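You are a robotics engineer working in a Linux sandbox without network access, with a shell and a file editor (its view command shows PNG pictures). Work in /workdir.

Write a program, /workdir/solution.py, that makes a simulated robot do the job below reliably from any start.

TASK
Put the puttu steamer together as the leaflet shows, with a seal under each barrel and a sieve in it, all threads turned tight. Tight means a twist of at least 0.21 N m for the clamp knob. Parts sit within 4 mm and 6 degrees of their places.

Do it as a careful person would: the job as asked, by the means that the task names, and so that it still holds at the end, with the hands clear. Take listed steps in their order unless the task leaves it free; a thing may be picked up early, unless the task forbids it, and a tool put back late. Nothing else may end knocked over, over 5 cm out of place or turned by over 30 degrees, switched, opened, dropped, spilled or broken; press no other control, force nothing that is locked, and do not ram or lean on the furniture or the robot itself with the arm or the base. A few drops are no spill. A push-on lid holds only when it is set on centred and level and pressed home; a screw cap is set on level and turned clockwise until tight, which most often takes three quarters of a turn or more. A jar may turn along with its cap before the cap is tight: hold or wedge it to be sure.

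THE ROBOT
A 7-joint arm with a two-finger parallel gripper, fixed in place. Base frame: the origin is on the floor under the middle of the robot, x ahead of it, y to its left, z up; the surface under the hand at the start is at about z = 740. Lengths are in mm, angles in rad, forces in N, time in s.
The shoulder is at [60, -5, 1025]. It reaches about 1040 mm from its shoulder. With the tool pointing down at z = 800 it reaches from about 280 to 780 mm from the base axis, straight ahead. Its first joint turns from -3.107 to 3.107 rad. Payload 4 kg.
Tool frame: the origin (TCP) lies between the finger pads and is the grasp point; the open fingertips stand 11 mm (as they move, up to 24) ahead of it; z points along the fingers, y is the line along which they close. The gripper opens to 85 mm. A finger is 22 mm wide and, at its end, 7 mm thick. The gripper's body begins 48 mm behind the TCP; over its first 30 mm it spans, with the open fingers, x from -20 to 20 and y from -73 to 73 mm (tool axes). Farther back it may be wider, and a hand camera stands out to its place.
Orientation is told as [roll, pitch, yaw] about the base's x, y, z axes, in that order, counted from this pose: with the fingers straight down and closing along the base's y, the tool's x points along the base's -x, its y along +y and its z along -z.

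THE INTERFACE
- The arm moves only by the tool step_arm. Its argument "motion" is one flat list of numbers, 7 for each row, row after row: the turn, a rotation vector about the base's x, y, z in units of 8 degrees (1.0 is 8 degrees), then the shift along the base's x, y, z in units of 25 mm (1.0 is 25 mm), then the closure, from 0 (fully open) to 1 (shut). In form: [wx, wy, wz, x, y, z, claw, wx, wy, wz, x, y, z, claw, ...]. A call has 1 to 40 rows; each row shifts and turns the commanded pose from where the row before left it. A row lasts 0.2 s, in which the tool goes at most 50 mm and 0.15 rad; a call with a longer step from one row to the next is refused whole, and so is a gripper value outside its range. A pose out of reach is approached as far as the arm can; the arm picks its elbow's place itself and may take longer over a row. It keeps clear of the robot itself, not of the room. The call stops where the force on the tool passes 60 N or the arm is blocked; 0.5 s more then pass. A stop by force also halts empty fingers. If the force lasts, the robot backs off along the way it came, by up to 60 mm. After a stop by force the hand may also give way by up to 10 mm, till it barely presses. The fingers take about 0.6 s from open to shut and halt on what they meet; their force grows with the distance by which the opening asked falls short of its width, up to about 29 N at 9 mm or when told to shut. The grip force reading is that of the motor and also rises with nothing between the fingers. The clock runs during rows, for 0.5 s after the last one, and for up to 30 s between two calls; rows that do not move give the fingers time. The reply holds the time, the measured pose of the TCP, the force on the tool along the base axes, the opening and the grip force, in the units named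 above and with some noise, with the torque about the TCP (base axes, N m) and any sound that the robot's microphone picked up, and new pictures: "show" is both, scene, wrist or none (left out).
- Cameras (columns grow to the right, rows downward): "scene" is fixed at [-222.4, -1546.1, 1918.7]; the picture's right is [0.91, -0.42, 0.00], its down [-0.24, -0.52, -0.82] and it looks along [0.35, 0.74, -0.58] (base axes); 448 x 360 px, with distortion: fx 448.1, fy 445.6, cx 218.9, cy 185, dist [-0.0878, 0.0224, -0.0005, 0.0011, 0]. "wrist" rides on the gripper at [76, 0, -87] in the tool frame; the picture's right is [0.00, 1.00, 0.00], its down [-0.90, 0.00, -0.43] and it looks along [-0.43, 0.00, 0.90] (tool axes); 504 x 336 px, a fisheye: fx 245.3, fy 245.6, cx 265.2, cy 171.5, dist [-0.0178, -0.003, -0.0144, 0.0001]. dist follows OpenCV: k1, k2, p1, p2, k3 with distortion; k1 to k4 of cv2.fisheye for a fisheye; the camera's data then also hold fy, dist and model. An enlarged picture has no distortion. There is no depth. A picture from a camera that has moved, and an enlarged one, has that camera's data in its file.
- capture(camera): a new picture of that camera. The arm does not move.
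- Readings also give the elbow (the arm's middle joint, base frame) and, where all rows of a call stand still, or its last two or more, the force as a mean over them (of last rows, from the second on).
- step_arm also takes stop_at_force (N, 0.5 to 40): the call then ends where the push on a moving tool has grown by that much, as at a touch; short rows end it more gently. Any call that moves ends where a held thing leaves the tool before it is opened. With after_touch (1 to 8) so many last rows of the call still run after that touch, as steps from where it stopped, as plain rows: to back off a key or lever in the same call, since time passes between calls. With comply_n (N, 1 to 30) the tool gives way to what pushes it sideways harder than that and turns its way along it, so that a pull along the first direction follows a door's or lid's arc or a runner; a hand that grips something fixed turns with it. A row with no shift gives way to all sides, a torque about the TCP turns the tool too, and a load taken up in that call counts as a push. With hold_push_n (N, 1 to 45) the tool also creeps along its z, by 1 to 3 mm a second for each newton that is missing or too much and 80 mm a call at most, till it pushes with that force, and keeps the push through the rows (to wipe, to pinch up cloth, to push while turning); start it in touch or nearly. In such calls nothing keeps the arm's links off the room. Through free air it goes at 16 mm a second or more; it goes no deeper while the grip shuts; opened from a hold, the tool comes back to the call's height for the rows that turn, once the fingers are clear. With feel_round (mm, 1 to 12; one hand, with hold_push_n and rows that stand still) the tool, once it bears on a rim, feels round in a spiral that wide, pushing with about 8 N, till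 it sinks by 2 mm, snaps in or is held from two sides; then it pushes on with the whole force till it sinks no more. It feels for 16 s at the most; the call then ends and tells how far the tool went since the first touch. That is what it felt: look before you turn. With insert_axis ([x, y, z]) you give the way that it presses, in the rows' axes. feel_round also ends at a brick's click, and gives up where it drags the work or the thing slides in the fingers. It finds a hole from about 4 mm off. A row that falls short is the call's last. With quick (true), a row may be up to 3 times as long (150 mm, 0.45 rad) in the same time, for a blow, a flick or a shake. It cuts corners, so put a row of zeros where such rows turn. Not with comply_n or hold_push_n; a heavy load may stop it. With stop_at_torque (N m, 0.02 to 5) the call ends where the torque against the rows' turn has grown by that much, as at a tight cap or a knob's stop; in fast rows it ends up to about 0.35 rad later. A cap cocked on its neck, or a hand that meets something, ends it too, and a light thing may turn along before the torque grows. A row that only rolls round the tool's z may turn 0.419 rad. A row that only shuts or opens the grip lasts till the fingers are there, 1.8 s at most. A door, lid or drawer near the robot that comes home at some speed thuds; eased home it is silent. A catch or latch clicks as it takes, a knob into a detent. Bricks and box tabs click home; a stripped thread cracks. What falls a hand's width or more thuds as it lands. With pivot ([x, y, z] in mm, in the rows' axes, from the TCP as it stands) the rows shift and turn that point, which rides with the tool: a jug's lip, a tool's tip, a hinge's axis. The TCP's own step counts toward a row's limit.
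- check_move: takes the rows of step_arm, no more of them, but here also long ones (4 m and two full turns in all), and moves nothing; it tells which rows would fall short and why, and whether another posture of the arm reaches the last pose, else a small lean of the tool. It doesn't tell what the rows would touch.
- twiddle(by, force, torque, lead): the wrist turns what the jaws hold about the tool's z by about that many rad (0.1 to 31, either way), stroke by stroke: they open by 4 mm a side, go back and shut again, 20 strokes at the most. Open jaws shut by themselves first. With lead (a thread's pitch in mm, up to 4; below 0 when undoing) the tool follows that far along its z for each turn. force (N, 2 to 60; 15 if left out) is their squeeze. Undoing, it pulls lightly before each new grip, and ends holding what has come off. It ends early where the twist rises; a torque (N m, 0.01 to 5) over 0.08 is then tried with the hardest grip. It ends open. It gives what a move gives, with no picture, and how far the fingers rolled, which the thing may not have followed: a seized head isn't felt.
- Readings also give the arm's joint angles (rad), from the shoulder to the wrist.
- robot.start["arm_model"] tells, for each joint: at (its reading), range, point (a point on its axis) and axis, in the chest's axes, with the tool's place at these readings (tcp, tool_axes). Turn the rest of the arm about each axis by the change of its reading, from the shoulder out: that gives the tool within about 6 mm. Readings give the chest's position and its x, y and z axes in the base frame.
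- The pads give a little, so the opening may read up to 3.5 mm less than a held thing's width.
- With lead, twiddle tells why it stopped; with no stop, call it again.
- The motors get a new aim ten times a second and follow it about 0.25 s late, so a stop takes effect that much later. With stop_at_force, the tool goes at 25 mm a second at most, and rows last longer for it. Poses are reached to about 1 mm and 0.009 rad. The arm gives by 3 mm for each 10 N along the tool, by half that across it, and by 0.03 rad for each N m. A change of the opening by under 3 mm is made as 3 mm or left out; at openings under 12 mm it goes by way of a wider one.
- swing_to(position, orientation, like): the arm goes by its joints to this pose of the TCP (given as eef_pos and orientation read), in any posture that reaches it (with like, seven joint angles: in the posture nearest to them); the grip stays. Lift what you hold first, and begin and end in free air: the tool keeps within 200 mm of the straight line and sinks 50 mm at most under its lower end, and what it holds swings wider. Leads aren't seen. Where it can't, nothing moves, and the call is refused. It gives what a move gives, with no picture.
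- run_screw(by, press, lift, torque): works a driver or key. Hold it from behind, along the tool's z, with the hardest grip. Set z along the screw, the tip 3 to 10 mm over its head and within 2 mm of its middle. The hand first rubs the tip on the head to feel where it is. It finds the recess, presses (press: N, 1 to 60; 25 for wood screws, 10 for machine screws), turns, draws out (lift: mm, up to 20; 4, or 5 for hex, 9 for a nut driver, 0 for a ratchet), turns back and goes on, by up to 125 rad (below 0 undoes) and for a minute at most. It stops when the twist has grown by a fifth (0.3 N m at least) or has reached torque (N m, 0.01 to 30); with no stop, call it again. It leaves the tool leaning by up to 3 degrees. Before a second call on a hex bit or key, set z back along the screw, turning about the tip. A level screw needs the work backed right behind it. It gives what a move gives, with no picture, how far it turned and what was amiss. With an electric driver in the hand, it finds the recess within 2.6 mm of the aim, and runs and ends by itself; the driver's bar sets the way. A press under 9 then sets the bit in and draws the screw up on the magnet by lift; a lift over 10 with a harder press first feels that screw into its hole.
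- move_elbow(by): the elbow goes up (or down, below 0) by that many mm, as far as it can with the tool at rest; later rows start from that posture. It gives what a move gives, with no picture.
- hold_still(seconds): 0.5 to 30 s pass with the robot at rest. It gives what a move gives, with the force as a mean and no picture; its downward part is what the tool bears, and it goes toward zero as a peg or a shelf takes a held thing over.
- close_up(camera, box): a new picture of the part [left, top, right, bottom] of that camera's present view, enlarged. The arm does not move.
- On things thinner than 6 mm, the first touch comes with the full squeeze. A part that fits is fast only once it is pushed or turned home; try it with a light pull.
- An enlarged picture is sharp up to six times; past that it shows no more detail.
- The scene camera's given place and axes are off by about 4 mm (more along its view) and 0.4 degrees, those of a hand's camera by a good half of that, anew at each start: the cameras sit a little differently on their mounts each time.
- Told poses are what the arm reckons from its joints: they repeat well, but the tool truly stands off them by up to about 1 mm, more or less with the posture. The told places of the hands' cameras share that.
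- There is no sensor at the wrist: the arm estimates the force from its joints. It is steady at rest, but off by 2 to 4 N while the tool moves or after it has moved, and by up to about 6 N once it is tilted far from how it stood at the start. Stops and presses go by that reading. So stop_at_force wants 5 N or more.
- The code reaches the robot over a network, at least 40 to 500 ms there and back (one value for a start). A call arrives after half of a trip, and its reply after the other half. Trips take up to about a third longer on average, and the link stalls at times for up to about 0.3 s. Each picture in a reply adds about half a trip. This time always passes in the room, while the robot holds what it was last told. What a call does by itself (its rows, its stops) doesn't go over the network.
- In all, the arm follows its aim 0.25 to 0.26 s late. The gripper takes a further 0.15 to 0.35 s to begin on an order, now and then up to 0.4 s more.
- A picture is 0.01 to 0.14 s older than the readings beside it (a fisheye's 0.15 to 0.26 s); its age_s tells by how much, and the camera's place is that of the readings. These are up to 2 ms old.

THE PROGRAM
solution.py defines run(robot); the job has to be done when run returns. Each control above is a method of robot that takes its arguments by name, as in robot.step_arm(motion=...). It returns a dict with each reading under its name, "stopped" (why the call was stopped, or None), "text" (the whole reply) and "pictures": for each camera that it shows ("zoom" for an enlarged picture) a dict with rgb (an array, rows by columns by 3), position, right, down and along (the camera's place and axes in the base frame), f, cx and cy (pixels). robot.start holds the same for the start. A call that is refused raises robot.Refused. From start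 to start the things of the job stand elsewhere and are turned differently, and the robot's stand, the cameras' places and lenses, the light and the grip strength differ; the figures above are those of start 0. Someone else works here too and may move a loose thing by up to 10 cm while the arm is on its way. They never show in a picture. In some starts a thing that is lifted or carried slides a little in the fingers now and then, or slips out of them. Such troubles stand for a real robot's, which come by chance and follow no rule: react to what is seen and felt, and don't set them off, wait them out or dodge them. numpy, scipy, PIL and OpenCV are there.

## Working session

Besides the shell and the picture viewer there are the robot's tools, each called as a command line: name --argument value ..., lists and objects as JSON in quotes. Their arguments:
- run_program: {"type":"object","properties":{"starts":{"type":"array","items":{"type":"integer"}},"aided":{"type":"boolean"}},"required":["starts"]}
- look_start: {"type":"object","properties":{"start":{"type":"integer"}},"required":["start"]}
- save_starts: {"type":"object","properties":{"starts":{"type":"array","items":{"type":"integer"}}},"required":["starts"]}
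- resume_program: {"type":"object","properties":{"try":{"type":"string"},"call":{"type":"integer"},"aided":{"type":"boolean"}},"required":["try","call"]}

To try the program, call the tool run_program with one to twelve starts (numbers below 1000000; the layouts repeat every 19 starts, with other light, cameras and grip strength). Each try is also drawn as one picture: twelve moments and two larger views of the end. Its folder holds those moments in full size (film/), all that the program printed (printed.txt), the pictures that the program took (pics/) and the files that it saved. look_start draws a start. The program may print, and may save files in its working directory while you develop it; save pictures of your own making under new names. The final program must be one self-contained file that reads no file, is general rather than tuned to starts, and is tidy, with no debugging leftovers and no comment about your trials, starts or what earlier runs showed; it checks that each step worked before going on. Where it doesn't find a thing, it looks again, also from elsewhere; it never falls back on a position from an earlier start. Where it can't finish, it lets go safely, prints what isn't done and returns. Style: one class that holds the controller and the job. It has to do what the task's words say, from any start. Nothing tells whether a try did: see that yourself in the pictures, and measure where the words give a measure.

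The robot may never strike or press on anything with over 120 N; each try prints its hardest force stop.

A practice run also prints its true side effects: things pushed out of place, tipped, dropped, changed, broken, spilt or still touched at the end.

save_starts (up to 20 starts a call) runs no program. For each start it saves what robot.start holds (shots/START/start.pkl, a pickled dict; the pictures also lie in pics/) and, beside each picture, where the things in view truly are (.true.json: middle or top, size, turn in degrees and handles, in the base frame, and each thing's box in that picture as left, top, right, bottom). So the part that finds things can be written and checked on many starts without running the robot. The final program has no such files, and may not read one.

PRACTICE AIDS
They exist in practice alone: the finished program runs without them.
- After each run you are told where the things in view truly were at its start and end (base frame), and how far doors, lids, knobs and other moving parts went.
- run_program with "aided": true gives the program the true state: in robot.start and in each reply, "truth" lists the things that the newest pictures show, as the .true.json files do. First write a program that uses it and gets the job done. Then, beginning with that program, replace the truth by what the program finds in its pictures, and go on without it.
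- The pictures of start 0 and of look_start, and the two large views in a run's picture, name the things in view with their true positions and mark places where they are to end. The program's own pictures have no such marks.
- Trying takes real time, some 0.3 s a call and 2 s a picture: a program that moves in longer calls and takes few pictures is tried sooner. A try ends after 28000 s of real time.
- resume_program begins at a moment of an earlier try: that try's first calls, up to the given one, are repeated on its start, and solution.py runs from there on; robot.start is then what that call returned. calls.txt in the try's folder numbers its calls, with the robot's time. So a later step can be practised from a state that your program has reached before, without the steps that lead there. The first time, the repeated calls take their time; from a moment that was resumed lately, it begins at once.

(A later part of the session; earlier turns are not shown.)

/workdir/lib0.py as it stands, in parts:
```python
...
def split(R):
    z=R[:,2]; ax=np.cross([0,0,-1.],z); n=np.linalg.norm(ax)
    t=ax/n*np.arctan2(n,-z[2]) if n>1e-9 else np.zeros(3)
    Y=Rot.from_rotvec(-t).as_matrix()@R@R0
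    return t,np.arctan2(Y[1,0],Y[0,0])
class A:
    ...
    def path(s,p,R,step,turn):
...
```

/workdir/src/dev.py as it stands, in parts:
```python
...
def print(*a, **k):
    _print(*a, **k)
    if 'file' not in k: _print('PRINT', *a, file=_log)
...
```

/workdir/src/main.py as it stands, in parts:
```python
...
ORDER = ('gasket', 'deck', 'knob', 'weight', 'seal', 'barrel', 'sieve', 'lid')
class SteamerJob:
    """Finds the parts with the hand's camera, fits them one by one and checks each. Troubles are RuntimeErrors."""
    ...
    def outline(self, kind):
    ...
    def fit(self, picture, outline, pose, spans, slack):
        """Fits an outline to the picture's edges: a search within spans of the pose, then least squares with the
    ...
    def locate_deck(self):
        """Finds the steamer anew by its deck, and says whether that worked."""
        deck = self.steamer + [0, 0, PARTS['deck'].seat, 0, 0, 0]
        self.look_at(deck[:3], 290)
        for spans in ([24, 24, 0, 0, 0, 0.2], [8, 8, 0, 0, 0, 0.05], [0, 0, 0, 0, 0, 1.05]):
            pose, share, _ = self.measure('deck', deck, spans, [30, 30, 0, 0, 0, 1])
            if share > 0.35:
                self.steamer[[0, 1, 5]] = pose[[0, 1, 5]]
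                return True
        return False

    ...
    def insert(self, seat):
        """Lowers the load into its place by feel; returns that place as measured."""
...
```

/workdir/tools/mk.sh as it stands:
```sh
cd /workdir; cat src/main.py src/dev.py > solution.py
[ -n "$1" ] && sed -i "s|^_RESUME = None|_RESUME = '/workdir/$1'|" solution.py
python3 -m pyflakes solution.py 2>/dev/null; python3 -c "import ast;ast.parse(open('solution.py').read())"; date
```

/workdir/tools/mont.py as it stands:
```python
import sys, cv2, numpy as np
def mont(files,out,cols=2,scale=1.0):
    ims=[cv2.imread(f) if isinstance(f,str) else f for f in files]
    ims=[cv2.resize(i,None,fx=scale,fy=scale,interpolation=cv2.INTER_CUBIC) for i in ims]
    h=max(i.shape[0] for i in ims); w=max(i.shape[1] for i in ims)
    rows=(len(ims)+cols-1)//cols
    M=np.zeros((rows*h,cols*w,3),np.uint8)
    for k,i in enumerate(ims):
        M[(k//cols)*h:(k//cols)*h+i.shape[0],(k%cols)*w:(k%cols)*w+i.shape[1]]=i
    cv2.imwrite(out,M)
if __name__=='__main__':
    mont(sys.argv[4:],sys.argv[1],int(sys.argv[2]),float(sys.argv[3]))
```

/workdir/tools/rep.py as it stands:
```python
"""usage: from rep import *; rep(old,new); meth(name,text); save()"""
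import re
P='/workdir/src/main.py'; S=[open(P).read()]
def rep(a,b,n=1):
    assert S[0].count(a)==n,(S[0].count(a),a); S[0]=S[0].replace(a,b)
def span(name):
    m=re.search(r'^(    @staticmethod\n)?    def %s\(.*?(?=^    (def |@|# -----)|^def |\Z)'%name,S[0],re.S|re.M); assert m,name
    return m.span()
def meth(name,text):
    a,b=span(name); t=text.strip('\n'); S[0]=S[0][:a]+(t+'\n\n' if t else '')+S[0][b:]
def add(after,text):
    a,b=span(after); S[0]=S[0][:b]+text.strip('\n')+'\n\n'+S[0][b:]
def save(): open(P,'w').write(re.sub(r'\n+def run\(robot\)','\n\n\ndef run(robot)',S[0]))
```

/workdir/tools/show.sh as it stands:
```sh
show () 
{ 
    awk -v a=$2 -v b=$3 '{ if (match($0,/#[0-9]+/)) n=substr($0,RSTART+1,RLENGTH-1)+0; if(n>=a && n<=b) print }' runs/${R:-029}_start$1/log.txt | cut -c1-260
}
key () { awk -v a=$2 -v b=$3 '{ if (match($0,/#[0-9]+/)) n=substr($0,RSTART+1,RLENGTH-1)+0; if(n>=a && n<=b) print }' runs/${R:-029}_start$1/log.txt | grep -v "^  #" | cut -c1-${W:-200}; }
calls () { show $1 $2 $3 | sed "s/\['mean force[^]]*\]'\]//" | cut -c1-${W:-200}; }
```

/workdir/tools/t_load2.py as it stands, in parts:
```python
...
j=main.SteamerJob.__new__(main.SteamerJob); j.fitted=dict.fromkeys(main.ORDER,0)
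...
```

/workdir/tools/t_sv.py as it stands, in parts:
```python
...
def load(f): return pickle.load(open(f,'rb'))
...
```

```bash
cd /workdir; python3 tools/mont.py v/a.png 3 1 runs/038_start24/fits/016*.jpg runs/038_start24/fits/034*.jpg runs/038_start24/fits/038*.jpg; grep CALIBRATE runs/038_start*/log.txt; cat > tools/t_loc.py <<'E'
import sys,glob,time,pickle,numpy as np
sys.path[:0]=['/workdir/src','/workdir/tools']
from main import *
np.set_printoptions(precision=1,suppress=True,linewidth=200)
for run in sorted(glob.glob(sys.argv[1])):
    out=[]
    for f in sorted(glob.glob(run+'/fits/*locate_deck*.pkl'))[:4]:
        d=pickle.load(open(f,'rb')); j=SteamerJob.__new__(SteamerJob); j.mount=d['mount']; j.fitted=dict.fromkeys(ORDER,0)
        p,s=j.fit(d['pic'],j.outline('deck'),d['pose'],d['spans'],[30,30,3,.02,.02,1])
        out.append(f"{d['share']:.2f}>{s:.2f}{p[:3]-d['res'][:3]}{p[3:5]*57}")
    if out: print(run[5:],' '.join(out))
E
python3 tools/t_loc.py 'runs/03[78]_*'
```

```text
runs/038_start23/log.txt:CALIBRATE #30 t93.8 [-0.35 -0.72 -0.37 -0.81 -0.75 -0.11]
runs/038_start24/log.txt:CALIBRATE #32 t80.7 [-1.17  2.23  0.03 -1.11  2.71  0.61]
runs/038_start29/log.txt:CALIBRATE #38 t90.5 [ 0.06  1.52  1.06 -0.12  0.17  1.65]
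runs/038_start30/log.txt:CALIBRATE #36 t99.6 [ 1.48 -1.44 -4.15  2.9  -5.12  3.3 ]
037_start1 0.74>0.80[ 0.  -0.   0.5][ 0.1 -0.4] 0.73>0.81[ 0.1 -0.   0.3][ 0.1 -0.4] 0.68>0.80[ 0.1 -0.   0.8][ 0.1 -0.4]
037_start10 0.77>0.83[ 0.2 -0.   0.7][ 0.1 -0.4] 0.77>0.80[ 0.1 -0.   0.5][ 0.1 -0.4] 0.80>0.83[ 0.2 -0.   0.7][ 0.1 -0.5] 0.76>0.85[ 0.2 -0.   0.8][ 0.  -0.4]
037_start12 0.56>0.80[ 0.3 -0.3  1.6][-0.3 -0.3] 0.56>0.82[ 0.3 -0.3  1.5][-0.3 -0.3] 0.60>0.81[ 0.2 -0.3  1.3][-0.3 -0.3] 0.60>0.81[ 0.2 -0.2  1.2][-0.3 -0.3]
037_start15 0.67>0.84[ 0.1 -0.2  1. ][-0.3 -0.5] 0.67>0.83[ 0.1 -0.2  1.1][-0.3 -0.5] 0.59>0.85[ 0.2 -0.3  1.4][-0.3 -0.5] 0.64>0.83[ 0.2 -0.3  1.4][-0.3 -0.4]
037_start17 0.72>0.74[ 0.  -0.   0.4][ 0.1 -0.4] 0.57>0.77[ 0.2 -0.   1. ][ 0.  -0.5] 0.40>0.24[-22.2  16.2   1.6][-0.3 -0.2] 0.70>0.29[2.3 0.5 0.5][-0.1  1.6]
037_start18 0.79>0.83[ 0. -0.  0.][ 0.  -0.3] 0.77>0.82[ 0.1 -0.   0.3][-0.  -0.4] 0.81>0.86[ 0.  -0.   0.2][ 0.1 -0.4] 0.78>0.83[ 0.  -0.  -0.1][ 0.  -0.4]
037_start2 0.58>0.82[ 0.2 -0.2  1.3][-0.3 -0.5] 0.59>0.81[ 0.2 -0.2  1.3][-0.3 -0.4] 0.57>0.79[ 0.2 -0.2  1.3][-0.3 -0.5] 0.61>0.84[ 0.2 -0.2  1.3][-0.3 -0.4]
037_start3 0.67>0.84[ 0.  -0.2  1. ][-0.4 -0.4] 0.68>0.84[ 0.1 -0.2  0.9][-0.4 -0.5] 0.65>0.82[ 0.  -0.1  0.8][-0.4 -0.4] 0.62>0.84[ 0.1 -0.2  1. ][-0.4 -0.4]
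037_start4 0.45>0.81[ 0.6 -0.1  2.1][ 1.  -0.2] 0.45>0.86[ 0.7 -0.1  2. ][ 0.9 -0.2] 0.69>0.84[ 0.2 -0.1  1. ][ 0.2 -0.3] 0.71>0.86[ 0.2 -0.1  1. ][ 0.2 -0.3]
037_start8 0.76>0.81[0.2 0.  0.8][-0.  -0.4] 0.72>0.82[ 0.2 -0.   1. ][-0.  -0.5] 0.69>0.83[ 0.2 -0.1  1.1][ 0.  -0.4] 0.67>0.83[0.2 0.  0.9][ 0.  -0.4]
038_start23 0.75>0.81[-0.  -0.   0.2][ 0.1 -0.5] 0.69>0.84[ 0.1 -0.   0.7][ 0.1 -0.5] 0.61>0.83[ 0.1 -0.   0.8][ 0.1 -0.7] 0.69>0.82[ 0.  -0.   0.3][ 0.1 -0.6]
038_start24 0.34>0.81[-0.6 -0.5  3.1][-0.3  0.3] 0.31>0.73[ 0.4 -0.9  3. ][-0.3  0.2] 0.30>0.75[-0.5 -0.4  3.2][-0.3  0.2] 0.32>0.78[0.7 0.8 3. ][-0.3  0.3]
038_start29 0.74>0.83[0.1 0.  0.5][ 0.1 -0.5] 0.72>0.85[0.2 0.  0.9][ 0.1 -0.5] 0.64>0.83[ 0.1 -0.   1.1][ 0.1 -0.7] 0.75>0.83[ 0.1 -0.   0.7][ 0.1 -0.5]
038_start30 0.73>0.79[ 0.  -0.1  0.4][ 0.2 -0.5] 0.70>0.81[ 0.1 -0.1  0.5][ 0.1 -0.6] 0.64>0.80[ 0.1 -0.1  0.6][ 0.2 -0.8] 0.67>0.77[ 0.1 -0.   0.3][ 0.1 -0.6]
```

View /workdir/v/a.png

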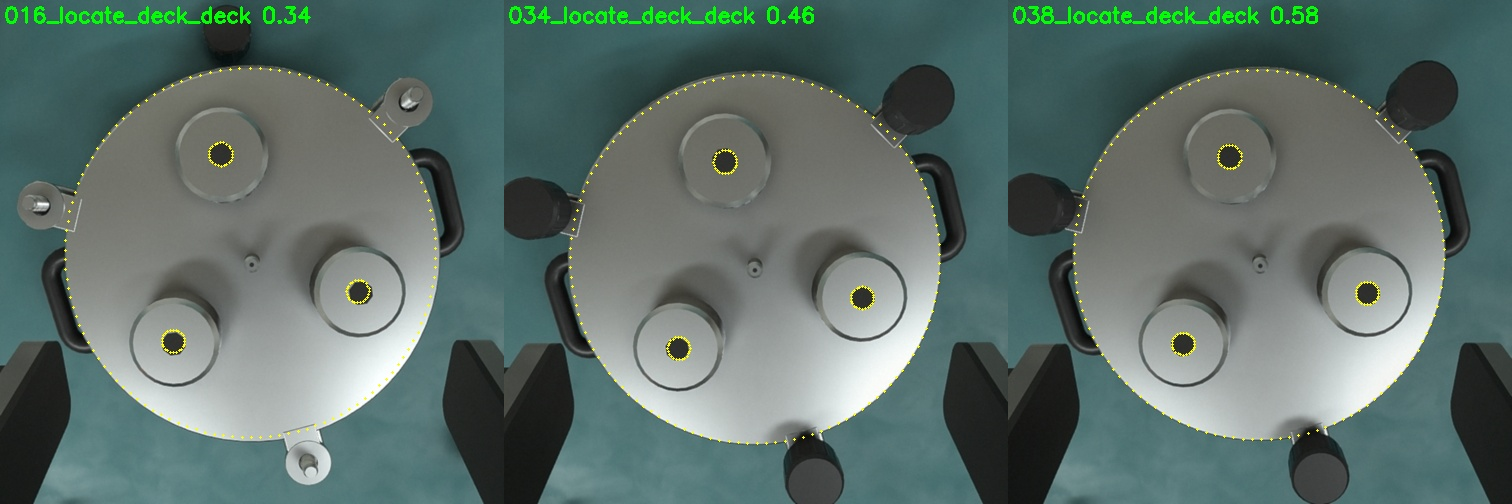

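```bash
cd /workdir; python3 - <<'E'
import sys; sys.path.insert(0,'/workdir/tools')
from rep import *
rep("""spans, [30, 30, 0, 0, 0, 1])
            if share > 0.35:
""","""spans, [30, 30, 3, 0.02, 0.02, 1])
            if share > 0.4 and abs(pose[2] - deck[2]) < 6:
""")
save()
E
grep -h "locate_deck" runs/03[5-8]_*/log.txt | awk '{print $5}' | sort | head -30 | tr '\n' ' '; . tools/show.sh; R=038; W=200; key 30 55 150 | grep -v ELBOW | head -40; bash tools/mk.sh
```

```text
0.30 0.31 0.32 0.32 0.32 0.34 0.35 0.35 0.35 0.35 0.36 0.38 0.38 0.38 0.38 0.39 0.39 0.39 0.40 0.40 0.40 0.40 0.40 0.41 0.41 0.42 0.42 0.43 0.44 0.44 HELD #56 gasket [-0.09  1.84 -1.76] tilt 0
INSERT #57 t150.9 ('gasket', np.float64(75.9), array([-0.11, -0.19]))
FIT 012_sits_gasket #65 share 0.59 at [450.62 -70.19 815.28] d [-0.63 -0.89  0.78] [0. 0. 0.] err [ 0.62 -0.19 -0.22]
INSTALL #65 t164.5 ('gasket',)
FIT 013_measure_boiler_boiler #67 share 0.52 at [450.56 -69.89 740.  ] d [0.16 0.08 0.  ] [0.   0.   0.09] 
PLAN_GRASP #67 t167.3 ('deck', 478, array([3.54, 0.  ]), 0)
FIT 014_pick_deck #70 share 0.58 at [490.62 205.33 740.  ] d [-0.63 -0.92  0.  ] [0.   0.   0.31] err [1.02 0.35 0.  ]
PLAN_PLACING #74 t182.6 [4.16 0.  ]
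PRINT the deck left the fingers
DETECT #92 t219.9 (None, array([450.56, -69.89, 740.  ,   0.  ,   0.  ,   3.14]), [], [('dec', 494, 204), ('sea', 304, 149), ('sea', 294, 269), ('sea', 361, 389), ('lid', 476, -599), ('lid', 414, -331
SUSPECTS #92 t219.9 [array([503.75, 176.25, 740.  ]), array([463.75, 233.75, 740.  ]), array([533.75, 241.25, 740.  ]), array([433.75, 168.75, 740.  ]), array([573.75, 183.75, 740.  ])]
MATCH_STRAY #106 t256.3 ('deck', 4, 'score 0.60', array([492.62, 202.32, 755.  ]), 0, [([479.0, 203.0, 755.0], 0)])
FIT 015_measure_boiler_boiler #114 share 0.54 at [450.38 -69.89 740.  ] d [-0.18 -0.    0.  ] [ 0.    0.   -0.02] 
PLAN_GRASP #114 t271.4 ('deck', 478, array([3.55, 0.  ]), 0)
FIT 016_pick_deck #117 share 0.53 at [493.07 203.01 740.  ] d [0.45 0.69 0.  ] [ 0.    0.   -0.49] err [0.47 0.09 0.  ]
PLAN_PLACING #121 t286.6 [4.18 0.  ]
FIT 017_measure_load_deck #123 share 0.69 at [450.1  -69.76 866.45] d [ 0.13 -0.28  1.75] [ 0.    0.   -0.05] err [ 0.5   0.2  -1.55]
INSERT #126 t300.6 ('deck', np.float64(83.2), array([0.45, 0.21]))
FIT 018_locate_deck_deck #130 share 0.73 at [450.66 -69.99 824.  ] d [ 0.28 -0.1   0.  ] [0. 0. 0.] err [ 1.06 -0.    0.  ]
INSTALL #130 t308.3 ('deck',)
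PLAN_GRASP #130 t308.3 ('knob', 229, array([5.35, 0.1 ]), 0)
FIT 019_pick_knob #133 share 0.72 at [288.85 -17.63 740.  ] d [ 0.1  -3.88  0.  ] [0. 0. 0.] 
PLAN_PLACING #137 t325.4 [3.14 0.1 ]
FIT 020_sight_seat_stud #139 share 0.54 at [335.91 -70.62 740.  ] d [-2.04 -0.54  0.  ] [0. 0. 0.] 
FIT 021_measure_load_knob #140 share 0.80 at [323.6  -66.51 867.36] d [ 0.53 -0.2   2.16] [0. 0. 0.] 
INSERT #143 t338.6 ('knob', np.float64(95.3), array([0.09, 0.25]))
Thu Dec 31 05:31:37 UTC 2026
```

```bash
cd /workdir; cat > tools/t_loc.py <<'E'
import sys,glob,time,pickle,re,numpy as np
sys.path[:0]=['/workdir/src','/workdir/tools']
from main import *
np.set_printoptions(precision=1,suppress=True,linewidth=200)
for run in sorted(glob.glob(sys.argv[1])):
    out=[]; fitted=dict.fromkeys(ORDER,0)
    for l in open(run+'/log.txt'):
        if l.startswith('INSTALL'): fitted[l.split("'")[1]]+=1
        if l.startswith('FIT') and 'locate_deck' in l and float(l.split()[4])<0.5:
            d=pickle.load(open(run+'/fits/'+l.split()[1]+'.pkl','rb')); j=SteamerJob.__new__(SteamerJob); j.mount=d['mount']; j.fitted=fitted
            p,s=j.fit(d['pic'],j.outline('deck'),d['pose'],d['spans'],[30,30,3,.02,.02,1])
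            out.append(f"b{fitted['barrel']}l{fitted['lid']} {d['share']:.2f}>{s:.2f}{p[:3]-d['res'][:3]}")
    if out: print(run[5:],' '.join(out[:6]))
E
python3 tools/t_loc.py 'runs/03[5678]_*'
```

```text
036_start1 b1l0 0.47>0.69[0.6 0.3 0.3]
036_start11 b3l0 0.40>0.50[ 1.2  1.5 -1.1] b3l0 0.42>0.56[ 1.2  0.8 -1.5] b3l0 0.42>0.52[ 1.4  0.8 -1.4]
036_start4 b3l0 0.35>0.51[ 0.3  1.  -1.6] b3l0 0.47>0.67[ 0.6  0.1 -1.3] b3l0 0.35>0.53[-0.   0.7 -1.6] b3l0 0.46>0.65[ 0.6  0.1 -1.4] b3l0 0.39>0.52[-0.9  0.  -1.4] b3l0 0.35>0.52[-0.1  1.1 -2. ]
036_start7 b3l0 0.41>0.51[-1.2  0.5 -0.4] b3l0 0.45>0.50[-1.8  0.3 -0.2] b3l0 0.40>0.57[ 0.7  0.6 -1.8]
037_start17 b3l0 0.40>0.53[ 0.6  0.1 -1.3]
037_start18 b2l0 0.41>0.75[ 0.2  0.1 -1.4] b3l0 0.38>0.50[ 0.7  1.3 -1.9] b3l0 0.39>0.53[-0.4  1.4 -1.6] b3l0 0.38>0.52[-0.3  1.6 -1.5]
037_start3 b1l0 0.48>0.55[ 0.1 -0.3  1.1]
037_start4 b0l0 0.45>0.81[ 0.6 -0.1  2.1] b0l0 0.45>0.86[ 0.7 -0.1  2. ] b3l0 0.48>0.59[-2.   0.4 -0.4]
037_start8 b3l0 0.43>0.47[ 0.4 -0.1 -0.8]
038_start24 b0l0 0.34>0.81[-0.6 -0.5  3.1] b0l0 0.31>0.73[ 0.4 -0.9  3. ] b0l0 0.30>0.75[-0.5 -0.4  3.2] b0l0 0.32>0.78[0.7 0.8 3. ] b0l0 0.32>0.78[0.6 0.7 3. ] b0l0 0.32>0.75[ 0.4 -0.9  3.1]
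```

run_program --starts '[19,20,21,22,25,26,27,28,31,32]' --aided true

```text
start 19: the program ran to its end; ended at 1375 s after 812 calls; force stops 0; side effects: none; picture: runs/039_start19/film.png
truly, at the start (base frame, mm): boiler gasket middle [477.0, -374.0, 744.0], turned -85.0 degrees; nozzle deck middle [493.0, 147.0, 755.0], turned -92.0 degrees; vent weight middle [398.0, 292.0, 756.0], turned 91.0 degrees; nozzle seal middle [254.0, 10.0, 744.0], turned 114.0 degrees; puttu barrel middle [646.0, 410.0, 808.0], turned -137.0 degrees; barrel sieve middle [276.0, -597.0, 792.0], turned -146.0 degrees; barrel lid middle [406.0, -570.0, 756.0], turned 168.0 degrees; nozzle seal middle [503.0, 334.0, 744.0], turned 52.0 degrees; puttu barrel middle [354.0, 355.0, 808.0], turned 47.0 degrees; barrel sieve middle [664.0, -484.0, 792.0], turned -1.0 degrees; barrel lid middle [251.0, -240.0, 756.0], turned 65.0 degrees; nozzle seal middle [288.0, 151.0, 744.0], turned 31.0 degrees; puttu barrel middle [614.0, 314.0, 808.0], turned -88.0 degrees; barrel sieve middle [350.0, -718.0, 792.0], turned -7.0 degrees; barrel lid middle [578.0, -632.0, 756.0], turned -31.0 degrees; clamp knob middle [614.0, -100.0, 751.0], turned 140.0 degrees
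truly, at the end (base frame, mm): nozzle deck middle [455.0, -110.0, 839.0], turned 148.0 degrees; vent weight middle [448.0, -122.0, 852.0], turned 70.0 degrees; nozzle seal middle [419.0, -168.0, 832.0], turned 38.0 degrees; puttu barrel middle [421.0, -74.0, 904.0], turned 176.0 degrees; barrel lid middle [500.0, -125.0, 975.0], turned -151.0 degrees; nozzle seal middle [422.0, -73.0, 832.0], turned 5.0 degrees; puttu barrel middle [418.0, -167.0, 904.0], turned -28.0 degrees; barrel lid middle [418.0, -168.0, 975.0], turned 92.0 degrees; nozzle seal middle [502.0, -123.0, 832.0], turned -19.0 degrees; puttu barrel middle [501.0, -125.0, 904.0], turned -133.0 degrees; barrel lid middle [421.0, -75.0, 975.0], turned 8.0 degrees; clamp knob middle [507.0, -25.0, 840.0], turned 132.0 degrees; clamp knob middle [500.0, -223.0, 840.0], turned 2.0 degrees; clamp knob middle [333.0, -118.0, 840.0], turned -57.0 degrees; puttu boiler middle [435.0, -122.0, 792.0], turned -92.0 degrees
the fingers missed the lid
the lid is not where it was
the steamer is put together

start 20: the program ran to its end; ended at 1905 s after 914 calls; force stops 0; side effects: none; picture: runs/039_start20/film.png
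truly, at the start (base frame, mm): boiler gasket middle [653.0, -386.0, 744.0], turned -94.0 degrees; nozzle deck middle [576.0, 155.0, 755.0], turned -90.0 degrees; vent weight middle [346.0, -12.0, 756.0], turned 92.0 degrees; nozzle seal middle [410.0, 64.0, 744.0], turned -76.0 degrees; puttu barrel middle [434.0, 352.0, 808.0], turned -34.0 degrees; barrel sieve middle [359.0, -559.0, 792.0], turned 108.0 degrees; barrel lid middle [484.0, -690.0, 756.0], turned -139.0 degrees; nozzle seal middle [394.0, 180.0, 744.0], turned -98.0 degrees; puttu barrel middle [821.0, 240.0, 808.0], turned -49.0 degrees; barrel sieve middle [545.0, -568.0, 792.0], turned 115.0 degrees; barrel lid middle [459.0, -493.0, 756.0], turned -69.0 degrees; nozzle seal middle [394.0, 261.0, 744.0], turned -96.0 degrees; puttu barrel middle [493.0, 439.0, 808.0], turned 6.0 degrees; barrel sieve middle [697.0, -573.0, 792.0], turned 155.0 degrees; barrel lid middle [349.0, -664.0, 756.0], turned 110.0 degrees; clamp knob middle [385.0, -294.0, 751.0], turned 73.0 degrees
truly, at the end (base frame, mm): boiler gasket middle [547.0, -123.0, 819.0], turned -136.0 degrees; nozzle deck middle [554.0, -112.0, 839.0], turned 149.0 degrees; nozzle seal middle [520.0, -171.0, 832.0], turned -64.0 degrees; puttu barrel middle [519.0, -171.0, 904.0], turned -97.0 degrees; barrel lid middle [521.0, -76.0, 975.0], turned -90.0 degrees; nozzle seal middle [602.0, -125.0, 832.0], turned -139.0 degrees; puttu barrel middle [522.0, -77.0, 904.0], turned -76.0 degrees; barrel lid middle [519.0, -171.0, 975.0], turned -38.0 degrees; nozzle seal middle [521.0, -77.0, 832.0], turned -155.0 degrees; puttu barrel middle [601.0, -125.0, 904.0], turned -53.0 degrees; barrel lid middle [601.0, -125.0, 975.0], turned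 163.0 degrees; clamp knob middle [433.0, -122.0, 840.0], turned 71.0 degrees; clamp knob middle [603.0, -223.0, 840.0], turned 160.0 degrees; clamp knob middle [605.0, -25.0, 840.0], turned 18.0 degrees; puttu boiler middle [535.0, -123.0, 792.0], turned -91.0 degrees
the gasket left the fingers
the sieve left the fingers
the sieve had to be set upright
the steamer is put together

start 21: the program ran to its end; ended at 1798 s after 833 calls; force stops 0; side effects: none; picture: runs/039_start21/film.png
truly, at the start (base frame, mm): boiler gasket middle [140.0, -604.0, 744.0], turned -134.0 degrees; nozzle deck middle [520.0, -185.0, 755.0], turned -135.0 degrees; vent weight middle [510.0, -378.0, 756.0], turned -10.0 degrees; nozzle seal middle [220.0, -182.0, 744.0], turned -156.0 degrees; puttu barrel middle [742.0, -275.0, 808.0], turned 22.0 degrees; barrel sieve middle [-90.0, -651.0, 792.0], turned -169.0 degrees; barrel lid middle [-31.0, -563.0, 756.0], turned -132.0 degrees; nozzle seal middle [321.0, -139.0, 744.0], turned -173.0 degrees; puttu barrel middle [683.0, -39.0, 808.0], turned -143.0 degrees; barrel sieve middle [74.0, -443.0, 792.0], turned -5.0 degrees; barrel lid middle [120.0, -819.0, 756.0], turned -12.0 degrees; nozzle seal middle [530.0, 56.0, 744.0], turned -60.0 degrees; puttu barrel middle [647.0, -382.0, 808.0], turned 37.0 degrees; barrel sieve middle [238.0, -758.0, 792.0], turned -60.0 degrees; barrel lid middle [-56.0, -771.0, 756.0], turned -76.0 degrees; clamp knob middle [-116.0, -533.0, 751.0], turned 173.0 degrees
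truly, at the end (base frame, mm): nozzle deck middle [315.0, -399.0, 839.0], turned 104.0 degrees; vent weight middle [302.0, -403.0, 852.0], turned -43.0 degrees; nozzle seal middle [250.0, -415.0, 832.0], turned -128.0 degrees; puttu barrel middle [317.0, -350.0, 904.0], turned -10.0 degrees; barrel lid middle [249.0, -414.0, 975.0], turned -99.0 degrees; nozzle seal middle [340.0, -441.0, 832.0], turned 158.0 degrees; puttu barrel middle [248.0, -414.0, 904.0], turned 156.0 degrees; barrel lid middle [317.0, -351.0, 975.0], turned 14.0 degrees; nozzle seal middle [317.0, -350.0, 832.0], turned -118.0 degrees; puttu barrel middle [339.0, -442.0, 904.0], turned 12.0 degrees; barrel lid middle [338.0, -442.0, 975.0], turned -35.0 degrees; clamp knob middle [412.0, -375.0, 840.0], turned -132.0 degrees; clamp knob middle [270.0, -512.0, 840.0], turned -175.0 degrees; clamp knob middle [223.0, -320.0, 840.0], turned 127.0 degrees; puttu boiler middle [293.0, -394.0, 792.0], turned -136.0 degrees
the fingers missed the lid
the lid is not where it was
the steamer is put together

start 22: the program ran to its end; ended at 1606 s after 916 calls; force stops 0; side effects: none; picture: runs/039_start22/film.png
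truly, at the start (base frame, mm): boiler gasket middle [174.0, -608.0, 744.0], turned 133.0 degrees; nozzle deck middle [714.0, -258.0, 755.0], turned 137.0 degrees; vent weight middle [258.0, -298.0, 756.0], turned -141.0 degrees; nozzle seal middle [364.0, -149.0, 744.0], turned 74.0 degrees; puttu barrel middle [525.0, -72.0, 808.0], turned 174.0 degrees; barrel sieve middle [14.0, -691.0, 792.0], turned -32.0 degrees; barrel lid middle [103.0, -469.0, 756.0], turned -125.0 degrees; nozzle seal middle [595.0, 13.0, 744.0], turned 30.0 degrees; puttu barrel middle [815.0, -36.0, 808.0], turned -108.0 degrees; barrel sieve middle [141.0, -875.0, 792.0], turned 89.0 degrees; barrel lid middle [-159.0, -699.0, 756.0], turned 58.0 degrees; nozzle seal middle [469.0, -210.0, 744.0], turned 22.0 degrees; puttu barrel middle [686.0, 57.0, 808.0], turned 53.0 degrees; barrel sieve middle [324.0, -842.0, 792.0], turned 7.0 degrees; barrel lid middle [-75.0, -653.0, 756.0], turned 21.0 degrees; clamp knob middle [29.0, -563.0, 751.0], turned -138.0 degrees
truly, at the end (base frame, mm): boiler gasket middle [374.0, -404.0, 819.0], turned -162.0 degrees; nozzle deck middle [388.0, -401.0, 839.0], turned 104.0 degrees; nozzle seal middle [323.0, -418.0, 832.0], turned 70.0 degrees; puttu barrel middle [389.0, -352.0, 904.0], turned -77.0 degrees; barrel lid middle [322.0, -418.0, 975.0], turned -92.0 degrees; nozzle seal middle [389.0, -353.0, 832.0], turned -42.0 degrees; puttu barrel middle [411.0, -443.0, 904.0], turned -157.0 degrees; barrel lid middle [389.0, -352.0, 975.0], turned 118.0 degrees; nozzle seal middle [412.0, -443.0, 832.0], turned 0.0 degrees; puttu barrel middle [322.0, -418.0, 904.0], turned -10.0 degrees; barrel lid middle [412.0, -443.0, 975.0], turned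 71.0 degrees; clamp knob middle [485.0, -376.0, 840.0], turned -113.0 degrees; clamp knob middle [344.0, -514.0, 840.0], turned -159.0 degrees; clamp knob middle [295.0, -323.0, 840.0], turned 24.0 degrees; puttu boiler middle [366.0, -396.0, 792.0], turned -136.0 degrees
the barrel left the fingers
the barrel had to be set upright
the lid left the fingers
the steamer is put together

start 25: the program ran to its end; ended at 1675 s after 797 calls; force stops 0; side effects: none; picture: runs/039_start25/film.png
truly, at the start (base frame, mm): boiler gasket middle [75.0, -812.0, 744.0], turned -150.0 degrees; nozzle deck middle [514.0, -225.0, 755.0], turned -135.0 degrees; vent weight middle [385.0, -5.0, 756.0], turned -88.0 degrees; nozzle seal middle [593.0, -9.0, 744.0], turned 130.0 degrees; puttu barrel middle [691.0, 50.0, 808.0], turned 152.0 degrees; barrel sieve middle [-129.0, -622.0, 792.0], turned 166.0 degrees; barrel lid middle [73.0, -461.0, 756.0], turned 175.0 degrees; nozzle seal middle [388.0, -115.0, 744.0], turned -156.0 degrees; puttu barrel middle [634.0, -115.0, 808.0], turned -8.0 degrees; barrel sieve middle [-43.0, -479.0, 792.0], turned 111.0 degrees; barrel lid middle [-206.0, -693.0, 756.0], turned 22.0 degrees; nozzle seal middle [452.0, -31.0, 744.0], turned -121.0 degrees; puttu barrel middle [755.0, -62.0, 808.0], turned 82.0 degrees; barrel sieve middle [283.0, -667.0, 792.0], turned -6.0 degrees; barrel lid middle [-85.0, -710.0, 756.0], turned -77.0 degrees; clamp knob middle [135.0, -520.0, 751.0], turned 110.0 degrees
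truly, at the end (base frame, mm): boiler gasket middle [305.0, -402.0, 819.0], turned 178.0 degrees; nozzle deck middle [319.0, -399.0, 839.0], turned 103.0 degrees; vent weight middle [306.0, -402.0, 852.0], turned -160.0 degrees; nozzle seal middle [323.0, -350.0, 832.0], turned 104.0 degrees; puttu barrel middle [343.0, -440.0, 904.0], turned 90.0 degrees; barrel lid middle [254.0, -412.0, 975.0], turned -163.0 degrees; nozzle seal middle [254.0, -413.0, 832.0], turned -150.0 degrees; puttu barrel middle [253.0, -413.0, 904.0], turned -61.0 degrees; barrel lid middle [322.0, -350.0, 975.0], turned 79.0 degrees; nozzle seal middle [343.0, -441.0, 832.0], turned -173.0 degrees; puttu barrel middle [322.0, -349.0, 904.0], turned 35.0 degrees; barrel lid middle [342.0, -440.0, 975.0], turned -30.0 degrees; clamp knob middle [274.0, -511.0, 840.0], turned 140.0 degrees; clamp knob middle [417.0, -375.0, 840.0], turned -28.0 degrees; clamp knob middle [228.0, -319.0, 840.0], turned -170.0 degrees; puttu boiler middle [298.0, -393.0, 792.0], turned -137.0 degrees
the gasket is not where it was
the steamer is put together

start 26: the program ran to its end; ended at 1278 s after 744 calls; force stops 0; side effects: none; picture: runs/039_start26/film.png
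truly, at the start (base frame, mm): boiler gasket middle [457.0, -452.0, 744.0], turned 1.0 degrees; nozzle deck middle [461.0, 130.0, 755.0], turned -82.0 degrees; vent weight middle [272.0, -102.0, 756.0], turned 147.0 degrees; nozzle seal middle [263.0, 286.0, 744.0], turned -155.0 degrees; puttu barrel middle [273.0, 201.0, 808.0], turned -131.0 degrees; barrel sieve middle [483.0, -761.0, 792.0], turned 140.0 degrees; barrel lid middle [489.0, -613.0, 756.0], turned 44.0 degrees; nozzle seal middle [274.0, 44.0, 744.0], turned -105.0 degrees; puttu barrel middle [727.0, 159.0, 808.0], turned 115.0 degrees; barrel sieve middle [310.0, -638.0, 792.0], turned -172.0 degrees; barrel lid middle [343.0, -759.0, 756.0], turned -154.0 degrees; nozzle seal middle [437.0, 403.0, 744.0], turned -41.0 degrees; puttu barrel middle [588.0, 336.0, 808.0], turned -24.0 degrees; barrel sieve middle [739.0, -431.0, 792.0], turned 103.0 degrees; barrel lid middle [269.0, -488.0, 756.0], turned -61.0 degrees; clamp knob middle [253.0, -305.0, 751.0], turned 69.0 degrees
truly, at the end (base frame, mm): boiler gasket middle [446.0, -171.0, 819.0], turned -3.0 degrees; nozzle deck middle [453.0, -159.0, 839.0], turned 149.0 degrees; vent weight middle [446.0, -170.0, 852.0], turned -159.0 degrees; nozzle seal middle [500.0, -171.0, 832.0], turned 122.0 degrees; puttu barrel middle [417.0, -216.0, 904.0], turned 154.0 degrees; barrel lid middle [500.0, -171.0, 975.0], turned 78.0 degrees; nozzle seal middle [418.0, -217.0, 832.0], turned 159.0 degrees; puttu barrel middle [420.0, -122.0, 904.0], turned 83.0 degrees; barrel lid middle [419.0, -123.0, 975.0], turned -103.0 degrees; nozzle seal middle [420.0, -122.0, 832.0], turned -107.0 degrees; puttu barrel middle [500.0, -171.0, 904.0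], turned -78.0 degrees; barrel lid middle [417.0, -216.0, 975.0], turned -25.0 degrees; clamp knob middle [501.0, -271.0, 840.0], turned 88.0 degrees; clamp knob middle [332.0, -168.0, 840.0], turned -137.0 degrees; clamp knob middle [505.0, -73.0, 840.0], turned -62.0 degrees; puttu boiler middle [434.0, -170.0, 792.0], turned -91.0 degrees
the steamer is put together

start 27: the program ran to its end; ended at 1410 s after 768 calls; force stops 0; side effects: none; picture: runs/039_start27/film.png
truly, at the start (base frame, mm): boiler gasket middle [508.0, -284.0, 744.0], turned -86.0 degrees; nozzle deck middle [493.0, 245.0, 755.0], turned -90.0 degrees; vent weight middle [241.0, 186.0, 756.0], turned -46.0 degrees; nozzle seal middle [268.0, 112.0, 744.0], turned 106.0 degrees; puttu barrel middle [331.0, 383.0, 808.0], turned -85.0 degrees; barrel sieve middle [602.0, -524.0, 792.0], turned -108.0 degrees; barrel lid middle [380.0, -463.0, 756.0], turned 41.0 degrees; nozzle seal middle [306.0, 204.0, 744.0], turned -79.0 degrees; puttu barrel middle [519.0, 540.0, 808.0], turned -133.0 degrees; barrel sieve middle [525.0, -442.0, 792.0], turned 37.0 degrees; barrel lid middle [279.0, -544.0, 756.0], turned -173.0 degrees; nozzle seal middle [336.0, 520.0, 744.0], turned -166.0 degrees; puttu barrel middle [524.0, 423.0, 808.0], turned 9.0 degrees; barrel sieve middle [762.0, -405.0, 792.0], turned 45.0 degrees; barrel lid middle [488.0, -571.0, 756.0], turned 6.0 degrees; clamp knob middle [265.0, -154.0, 751.0], turned -78.0 degrees
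truly, at the end (base frame, mm): boiler gasket middle [448.0, -16.0, 819.0], turned -12.0 degrees; nozzle deck middle [435.0, -16.0, 839.0], turned -92.0 degrees; vent weight middle [449.0, -17.0, 852.0], turned -123.0 degrees; nozzle seal middle [420.0, -63.0, 832.0], turned 100.0 degrees; puttu barrel middle [419.0, -63.0, 904.0], turned -149.0 degrees; barrel lid middle [420.0, -62.0, 975.0], turned 87.0 degrees; nozzle seal middle [503.0, -19.0, 832.0], turned -127.0 degrees; puttu barrel middle [423.0, 31.0, 904.0], turned -178.0 degrees; barrel lid middle [502.0, -20.0, 975.0], turned -107.0 degrees; nozzle seal middle [423.0, 31.0, 832.0], turned 136.0 degrees; puttu barrel middle [502.0, -20.0, 904.0], turned -36.0 degrees; barrel lid middle [423.0, 31.0, 975.0], turned 63.0 degrees; clamp knob middle [501.0, -118.0, 840.0], turned -75.0 degrees; clamp knob middle [510.0, 79.0, 840.0], turned 176.0 degrees; clamp knob middle [334.0, -12.0, 840.0], turned 74.0 degrees; puttu boiler middle [436.0, -16.0, 792.0], turned -92.0 degrees
the steamer is put together

start 28: the program ran to its end; ended at 1303 s after 772 calls; force stops 0; side effects: none; picture: runs/039_start28/film.png
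truly, at the start (base frame, mm): boiler gasket middle [456.0, -381.0, 744.0], turned 5.0 degrees; nozzle deck middle [476.0, 155.0, 755.0], turned -90.0 degrees; vent weight middle [267.0, -236.0, 756.0], turned -1.0 degrees; nozzle seal middle [267.0, 79.0, 744.0], turned 177.0 degrees; puttu barrel middle [611.0, 347.0, 808.0], turned 88.0 degrees; barrel sieve middle [497.0, -582.0, 792.0], turned 28.0 degrees; barrel lid middle [241.0, -402.0, 756.0], turned 6.0 degrees; nozzle seal middle [403.0, 448.0, 744.0], turned 94.0 degrees; puttu barrel middle [669.0, 193.0, 808.0], turned -150.0 degrees; barrel sieve middle [582.0, -646.0, 792.0], turned -87.0 degrees; barrel lid middle [283.0, -562.0, 756.0], turned 18.0 degrees; nozzle seal middle [375.0, 348.0, 744.0], turned 108.0 degrees; puttu barrel middle [657.0, 98.0, 808.0], turned 104.0 degrees; barrel sieve middle [378.0, -545.0, 792.0], turned -1.0 degrees; barrel lid middle [266.0, -709.0, 756.0], turned -159.0 degrees; clamp knob middle [284.0, -171.0, 751.0], turned -157.0 degrees
truly, at the end (base frame, mm): nozzle deck middle [461.0, -116.0, 839.0], turned 143.0 degrees; vent weight middle [454.0, -127.0, 852.0], turned 15.0 degrees; nozzle seal middle [421.0, -171.0, 832.0], turned 99.0 degrees; puttu barrel middle [431.0, -77.0, 904.0], turned 45.0 degrees; barrel lid middle [419.0, -169.0, 975.0], turned 47.0 degrees; nozzle seal middle [432.0, -78.0, 832.0], turned 32.0 degrees; puttu barrel middle [505.0, -133.0, 904.0], turned 175.0 degrees; barrel lid middle [505.0, -133.0, 975.0], turned 69.0 degrees; nozzle seal middle [507.0, -133.0, 832.0], turned 42.0 degrees; puttu barrel middle [420.0, -169.0, 904.0], turned 69.0 degrees; barrel lid middle [431.0, -78.0, 975.0], turned -98.0 degrees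; clamp knob middle [499.0, -232.0, 840.0], turned -58.0 degrees; clamp knob middle [340.0, -114.0, 840.0], turned 163.0 degrees; clamp knob middle [522.0, -36.0, 840.0], turned 138.0 degrees; puttu boiler middle [442.0, -126.0, 792.0], turned -97.0 degrees
the steamer is put together

start 31: the program ran to its end; ended at 1679 s after 884 calls; force stops 0; side effects: none; picture: runs/039_start31/film.png
truly, at the start (base frame, mm): boiler gasket middle [181.0, -604.0, 744.0], turned -145.0 degrees; nozzle deck middle [642.0, -230.0, 755.0], turned -135.0 degrees; vent weight middle [453.0, -165.0, 756.0], turned 15.0 degrees; nozzle seal middle [511.0, -123.0, 744.0], turned -65.0 degrees; puttu barrel middle [623.0, 76.0, 808.0], turned -127.0 degrees; barrel sieve middle [75.0, -849.0, 792.0], turned -128.0 degrees; barrel lid middle [53.0, -495.0, 756.0], turned -165.0 degrees; nozzle seal middle [392.0, -101.0, 744.0], turned 47.0 degrees; puttu barrel middle [726.0, 49.0, 808.0], turned -155.0 degrees; barrel sieve middle [170.0, -840.0, 792.0], turned 16.0 degrees; barrel lid middle [-62.0, -551.0, 756.0], turned -79.0 degrees; nozzle seal middle [576.0, -37.0, 744.0], turned 96.0 degrees; puttu barrel middle [877.0, -174.0, 808.0], turned -108.0 degrees; barrel sieve middle [-27.0, -631.0, 792.0], turned -36.0 degrees; barrel lid middle [7.0, -726.0, 756.0], turned -67.0 degrees; clamp knob middle [110.0, -382.0, 751.0], turned 111.0 degrees
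truly, at the end (base frame, mm): boiler gasket middle [379.0, -402.0, 819.0], turned -78.0 degrees; nozzle deck middle [369.0, -392.0, 839.0], turned -138.0 degrees; vent weight middle [379.0, -403.0, 852.0], turned -51.0 degrees; nozzle seal middle [415.0, -442.0, 832.0], turned -99.0 degrees; puttu barrel middle [326.0, -413.0, 904.0], turned 168.0 degrees; barrel lid middle [327.0, -413.0, 975.0], turned -132.0 degrees; nozzle seal middle [326.0, -413.0, 832.0], turned 47.0 degrees; puttu barrel middle [415.0, -442.0, 904.0], turned 149.0 degrees; barrel lid middle [415.0, -442.0, 975.0], turned -28.0 degrees; nozzle seal middle [395.0, -351.0, 832.0], turned 30.0 degrees; puttu barrel middle [395.0, -351.0, 904.0], turned -143.0 degrees; barrel lid middle [394.0, -350.0, 975.0], turned -19.0 degrees; clamp knob middle [344.0, -510.0, 840.0], turned 94.0 degrees; clamp knob middle [302.0, -318.0, 840.0], turned -51.0 degrees; clamp knob middle [490.0, -377.0, 840.0], turned -106.0 degrees; puttu boiler middle [370.0, -393.0, 792.0], turned -138.0 degrees
the fingers missed the seal
the seal is not where it was
the nozzle is not where it was
the steamer is put together

start 32: the program ran to its end; ended at 1657 s after 889 calls; force stops 0; side effects: none; picture: runs/039_start32/film.png
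truly, at the start (base frame, mm): boiler gasket middle [488.0, -376.0, 744.0], turned -89.0 degrees; nozzle deck middle [423.0, 154.0, 755.0], turned -86.0 degrees; vent weight middle [269.0, -143.0, 756.0], turned -37.0 degrees; nozzle seal middle [244.0, 6.0, 744.0], turned 72.0 degrees; puttu barrel middle [377.0, 325.0, 808.0], turned -91.0 degrees; barrel sieve middle [513.0, -538.0, 792.0], turned 89.0 degrees; barrel lid middle [380.0, -537.0, 756.0], turned 146.0 degrees; nozzle seal middle [249.0, 227.0, 744.0], turned -93.0 degrees; puttu barrel middle [529.0, 408.0, 808.0], turned -23.0 degrees; barrel sieve middle [305.0, -414.0, 792.0], turned 9.0 degrees; barrel lid middle [439.0, -677.0, 756.0], turned 54.0 degrees; nozzle seal middle [289.0, 383.0, 744.0], turned 136.0 degrees; puttu barrel middle [414.0, 404.0, 808.0], turned -13.0 degrees; barrel sieve middle [657.0, -421.0, 792.0], turned 26.0 degrees; barrel lid middle [308.0, -689.0, 756.0], turned -48.0 degrees; clamp knob middle [270.0, -480.0, 751.0], turned 32.0 degrees
truly, at the end (base frame, mm): nozzle deck middle [454.0, -109.0, 839.0], turned 149.0 degrees; vent weight middle [448.0, -121.0, 852.0], turned -35.0 degrees; nozzle seal middle [420.0, -167.0, 832.0], turned -98.0 degrees; puttu barrel middle [419.0, -168.0, 904.0], turned -162.0 degrees; barrel lid middle [419.0, -167.0, 975.0], turned -176.0 degrees; nozzle seal middle [501.0, -122.0, 832.0], turned -160.0 degrees; puttu barrel middle [420.0, -74.0, 904.0], turned -75.0 degrees; barrel lid middle [420.0, -74.0, 975.0], turned 109.0 degrees; nozzle seal middle [421.0, -73.0, 832.0], turned 66.0 degrees; puttu barrel middle [500.0, -122.0, 904.0], turned -78.0 degrees; barrel lid middle [500.0, -121.0, 975.0], turned 7.0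 degrees; clamp knob middle [506.0, -23.0, 840.0], turned 85.0 degrees; clamp knob middle [333.0, -119.0, 840.0], turned 47.0 degrees; clamp knob middle [503.0, -220.0, 840.0], turned -110.0 degrees; puttu boiler middle [435.0, -120.0, 792.0], turned -91.0 degrees
the seal left the fingers
the barrel left the fingers
the barrel left the fingers
the steamer is put together
```

```bash
cd /workdir; for s in 19 21 31 25; do echo "== $s"; grep -n "PRINT\|NEWPLACE" runs/039_start$s/log.txt | cut -c1-160 | head -14; done; grep -h TWISTS runs/039_start*/log.txt | cut -c1-120 | head -70
```

```text
== 19
787:NEWPLACE #715 barrel lid [ 361. -526.  756.] 0
791:PRINT the fingers missed the lid
809:PRINT the lid is not where it was
881:PRINT the steamer is put together
== 21
835:NEWPLACE #758 barrel lid [ 185. -872.  756.] 0
840:PRINT the fingers missed the lid
858:PRINT the lid is not where it was
905:PRINT the steamer is put together
== 31
573:NEWPLACE #541 nozzle seal [ 374. -153.  744.] 0
578:PRINT the fingers missed the seal
596:PRINT the seal is not where it was
746:PRINT the nozzle is not where it was
956:PRINT the steamer is put together
== 25
38:NEWPLACE #42 boiler gasket [  17. -803.  744.] 0
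41:PRINT the gasket is not where it was
871:PRINT the steamer is put together
TWISTS 47 0.03 [ 0.09 -0.06 -0.08 -0.18 -0.19 -0.05  0.02  0.11  0.22  0.18  0.41  0.44]
TWISTS 42 0.02 [ 0.13 -0.18  0.05  0.12  0.14  0.14  0.23  0.16  0.31  0.13  0.35  0.36]
TWISTS 43 -0.0 [-0.01  0.06  0.06  0.01  0.    0.17 -0.02  0.09  0.12  0.24  0.46  0.53]
TWISTS 5 0.04 [0.3  0.29 0.08 0.25 0.45]
TWISTS 3 -0.0 [0.46 0.39 0.35]
TWISTS 2 -0.04 [0.49 0.51]
TWISTS 53 0.12 [-0.05  0.18  0.11  0.16  0.3   0.14  0.08  0.13  0.16  0.31  0.33  0.31]
TWISTS 43 0.16 [ 0.16  0.02  0.14  0.06  0.2  -0.07  0.11  0.14  0.23  0.23  0.5   0.32]
TWISTS 45 0.14 [-0.03  0.07  0.01 -0.02 -0.11  0.04  0.14  0.22  0.16  0.37  0.31  0.25]
TWISTS 8 0.12 [0.22 0.3  0.18 0.26 0.11 0.18 0.26 0.39]
TWISTS 10 0.14 [0.19 0.13 0.26 0.24 0.28 0.05 0.27 0.21 0.12 0.29]
TWISTS 4 0.15 [0.37 0.32 0.3  0.23]
TWISTS 55 -0.02 [-0.01  0.13  0.1   0.33  0.11  0.02  0.28  0.21  0.26  0.29  0.04  0.4 ]
TWISTS 41 -0.08 [ 0.25  0.2   0.13  0.17  0.15  0.04  0.04  0.07 -0.01  0.25  0.35  0.53]
TWISTS 50 -0.05 [ 0.08  0.05  0.    0.18  0.14  0.27  0.28  0.24 -0.01  0.26  0.34  0.22]
TWISTS 4 -0.05 [0.29 0.32 0.28 0.35]
TWISTS 6 -0.07 [0.01 0.23 0.27 0.37 0.17 0.43]
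TWISTS 10 -0.03 [ 0.18  0.25  0.24 -0.01  0.1   0.41  0.26  0.2   0.16  0.25]
TWISTS 47 -0.01 [-0.08 -0.05 -0.03 -0.    0.07  0.1   0.14  0.12  0.15  0.36  0.37  0.37]
TWISTS 38 -0.06 [0.17 0.15 0.12 0.07 0.2  0.24 0.26 0.21 0.2  0.21 0.11 0.2 ]
TWISTS 42 -0.07 [-0.02  0.08  0.11  0.11  0.14  0.21  0.26  0.22  0.17  0.21  0.34  0.33]
TWISTS 11 0.0 [0.11 0.04 0.06 0.22 0.34 0.18 0.16 0.02 0.18 0.3  0.37]
TWISTS 10 -0.01 [0.12 0.2  0.26 0.24 0.14 0.12 0.14 0.34 0.22 0.37]
TWISTS 4 -0.03 [0.33 0.28 0.35 0.31]
TWISTS 48 0.15 [-0.04 -0.18 -0.03 -0.07 -0.06  0.17  0.18  0.16  0.24  0.29  0.4   0.35]
TWISTS 42 0.15 [ 0.02 -0.03  0.06  0.19  0.1   0.15 -0.05  0.19  0.11  0.24  0.36  0.39]
TWISTS 44 0.19 [ 0.    0.   -0.02 -0.11 -0.01 -0.02  0.08  0.04  0.1   0.34  0.44  0.43]
TWISTS 6 0.17 [0.29 0.18 0.25 0.02 0.51 0.28]
TWISTS 6 0.19 [0.44 0.12 0.32 0.02 0.22 0.56]
TWISTS 3 0.2 [0.49 0.25 0.31]
TWISTS 47 0.01 [0.01 0.1  0.05 0.1  0.11 0.07 0.07 0.1  0.21 0.29 0.34 0.6 ]
TWISTS 40 0.07 [ 0.12  0.15  0.06  0.15 -0.07 -0.08  0.04  0.23  0.1   0.24  0.47  0.41]
TWISTS 43 0.04 [-0.03 -0.03 -0.01 -0.05  0.03 -0.07  0.02  0.13  0.2   0.33  0.33  0.37]
TWISTS 3 -0.01 [0.42 0.43 0.35]
TWISTS 2 -0.04 [0.29 0.64]
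TWISTS 2 -0.03 [0.72 0.77]
TWISTS 52 0.13 [ 0.08 -0.15 -0.11 -0.    0.17  0.12  0.18  0.19  0.2   0.19  0.39  0.37]
TWISTS 44 0.09 [ 0.08 -0.02 -0.19 -0.06 -0.04 -0.07  0.18  0.3   0.18  0.15  0.42  0.34]
TWISTS 44 0.08 [ 0.14  0.19 -0.02 -0.16 -0.09  0.04  0.03  0.13  0.09  0.21  0.4   0.64]
TWISTS 3 -0.06 [0.4  0.3  0.65]
TWISTS 2 0.05 [0.38 0.5 ]
TWISTS 1 0.08 [0.75]
TWISTS 52 0.13 [-0.04  0.02  0.12  0.14  0.14  0.16  0.28  0.24  0.06  0.14  0.38  0.44]
TWISTS 40 0.1 [0.17 0.09 0.06 0.08 0.13 0.22 0.25 0.03 0.2  0.27 0.33 0.33]
TWISTS 43 0.1 [ 0.05  0.06  0.05 -0.05  0.01 -0.04 -0.05  0.09  0.19  0.18  0.48  0.51]
TWISTS 3 0.13 [0.26 0.35 0.5 ]
TWISTS 4 0.09 [0.17 0.34 0.5  0.67]
TWISTS 3 0.17 [0.41 0.36 0.26]
TWISTS 48 -0.05 [-0.09 -0.06 -0.16  0.2   0.02 -0.11  0.26  0.2   0.19  0.38  0.25  0.45]
TWISTS 41 -0.12 [ 0.06  0.07  0.04 -0.01  0.04  0.24  0.08  0.19  0.14  0.36  0.33  0.41]
TWISTS 45 -0.07 [-0.08 -0.08 -0.12 -0.02  0.02  0.05  0.24  0.18 -0.04  0.33  0.22  0.56]
TWISTS 5 -0.1 [0.22 0.2  0.17 0.35 0.46]
TWISTS 3 -0.11 [0.35 0.43 0.58]
TWISTS 3 -0.11 [0.23 0.38 0.54]
TWISTS 48 0.02 [-0.19 -0.12 -0.1  -0.03  0.06  0.04  0.09  0.12  0.1   0.4   0.27  0.47]
TWISTS 44 0.0 [0.14 0.17 0.04 0.12 0.2  0.16 0.08 0.22 0.24 0.28 0.3  0.45]
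TWISTS 44 0.03 [ 0.02 -0.01  0.02  0.08 -0.04 -0.05 -0.11  0.07  0.2   0.35  0.25  0.65]
TWISTS 3 0.08 [0.57 0.31 0.28]
TWISTS 3 0.03 [0.41 0.37 0.28]
TWISTS 2 0.02 [0.58 0.49]
```

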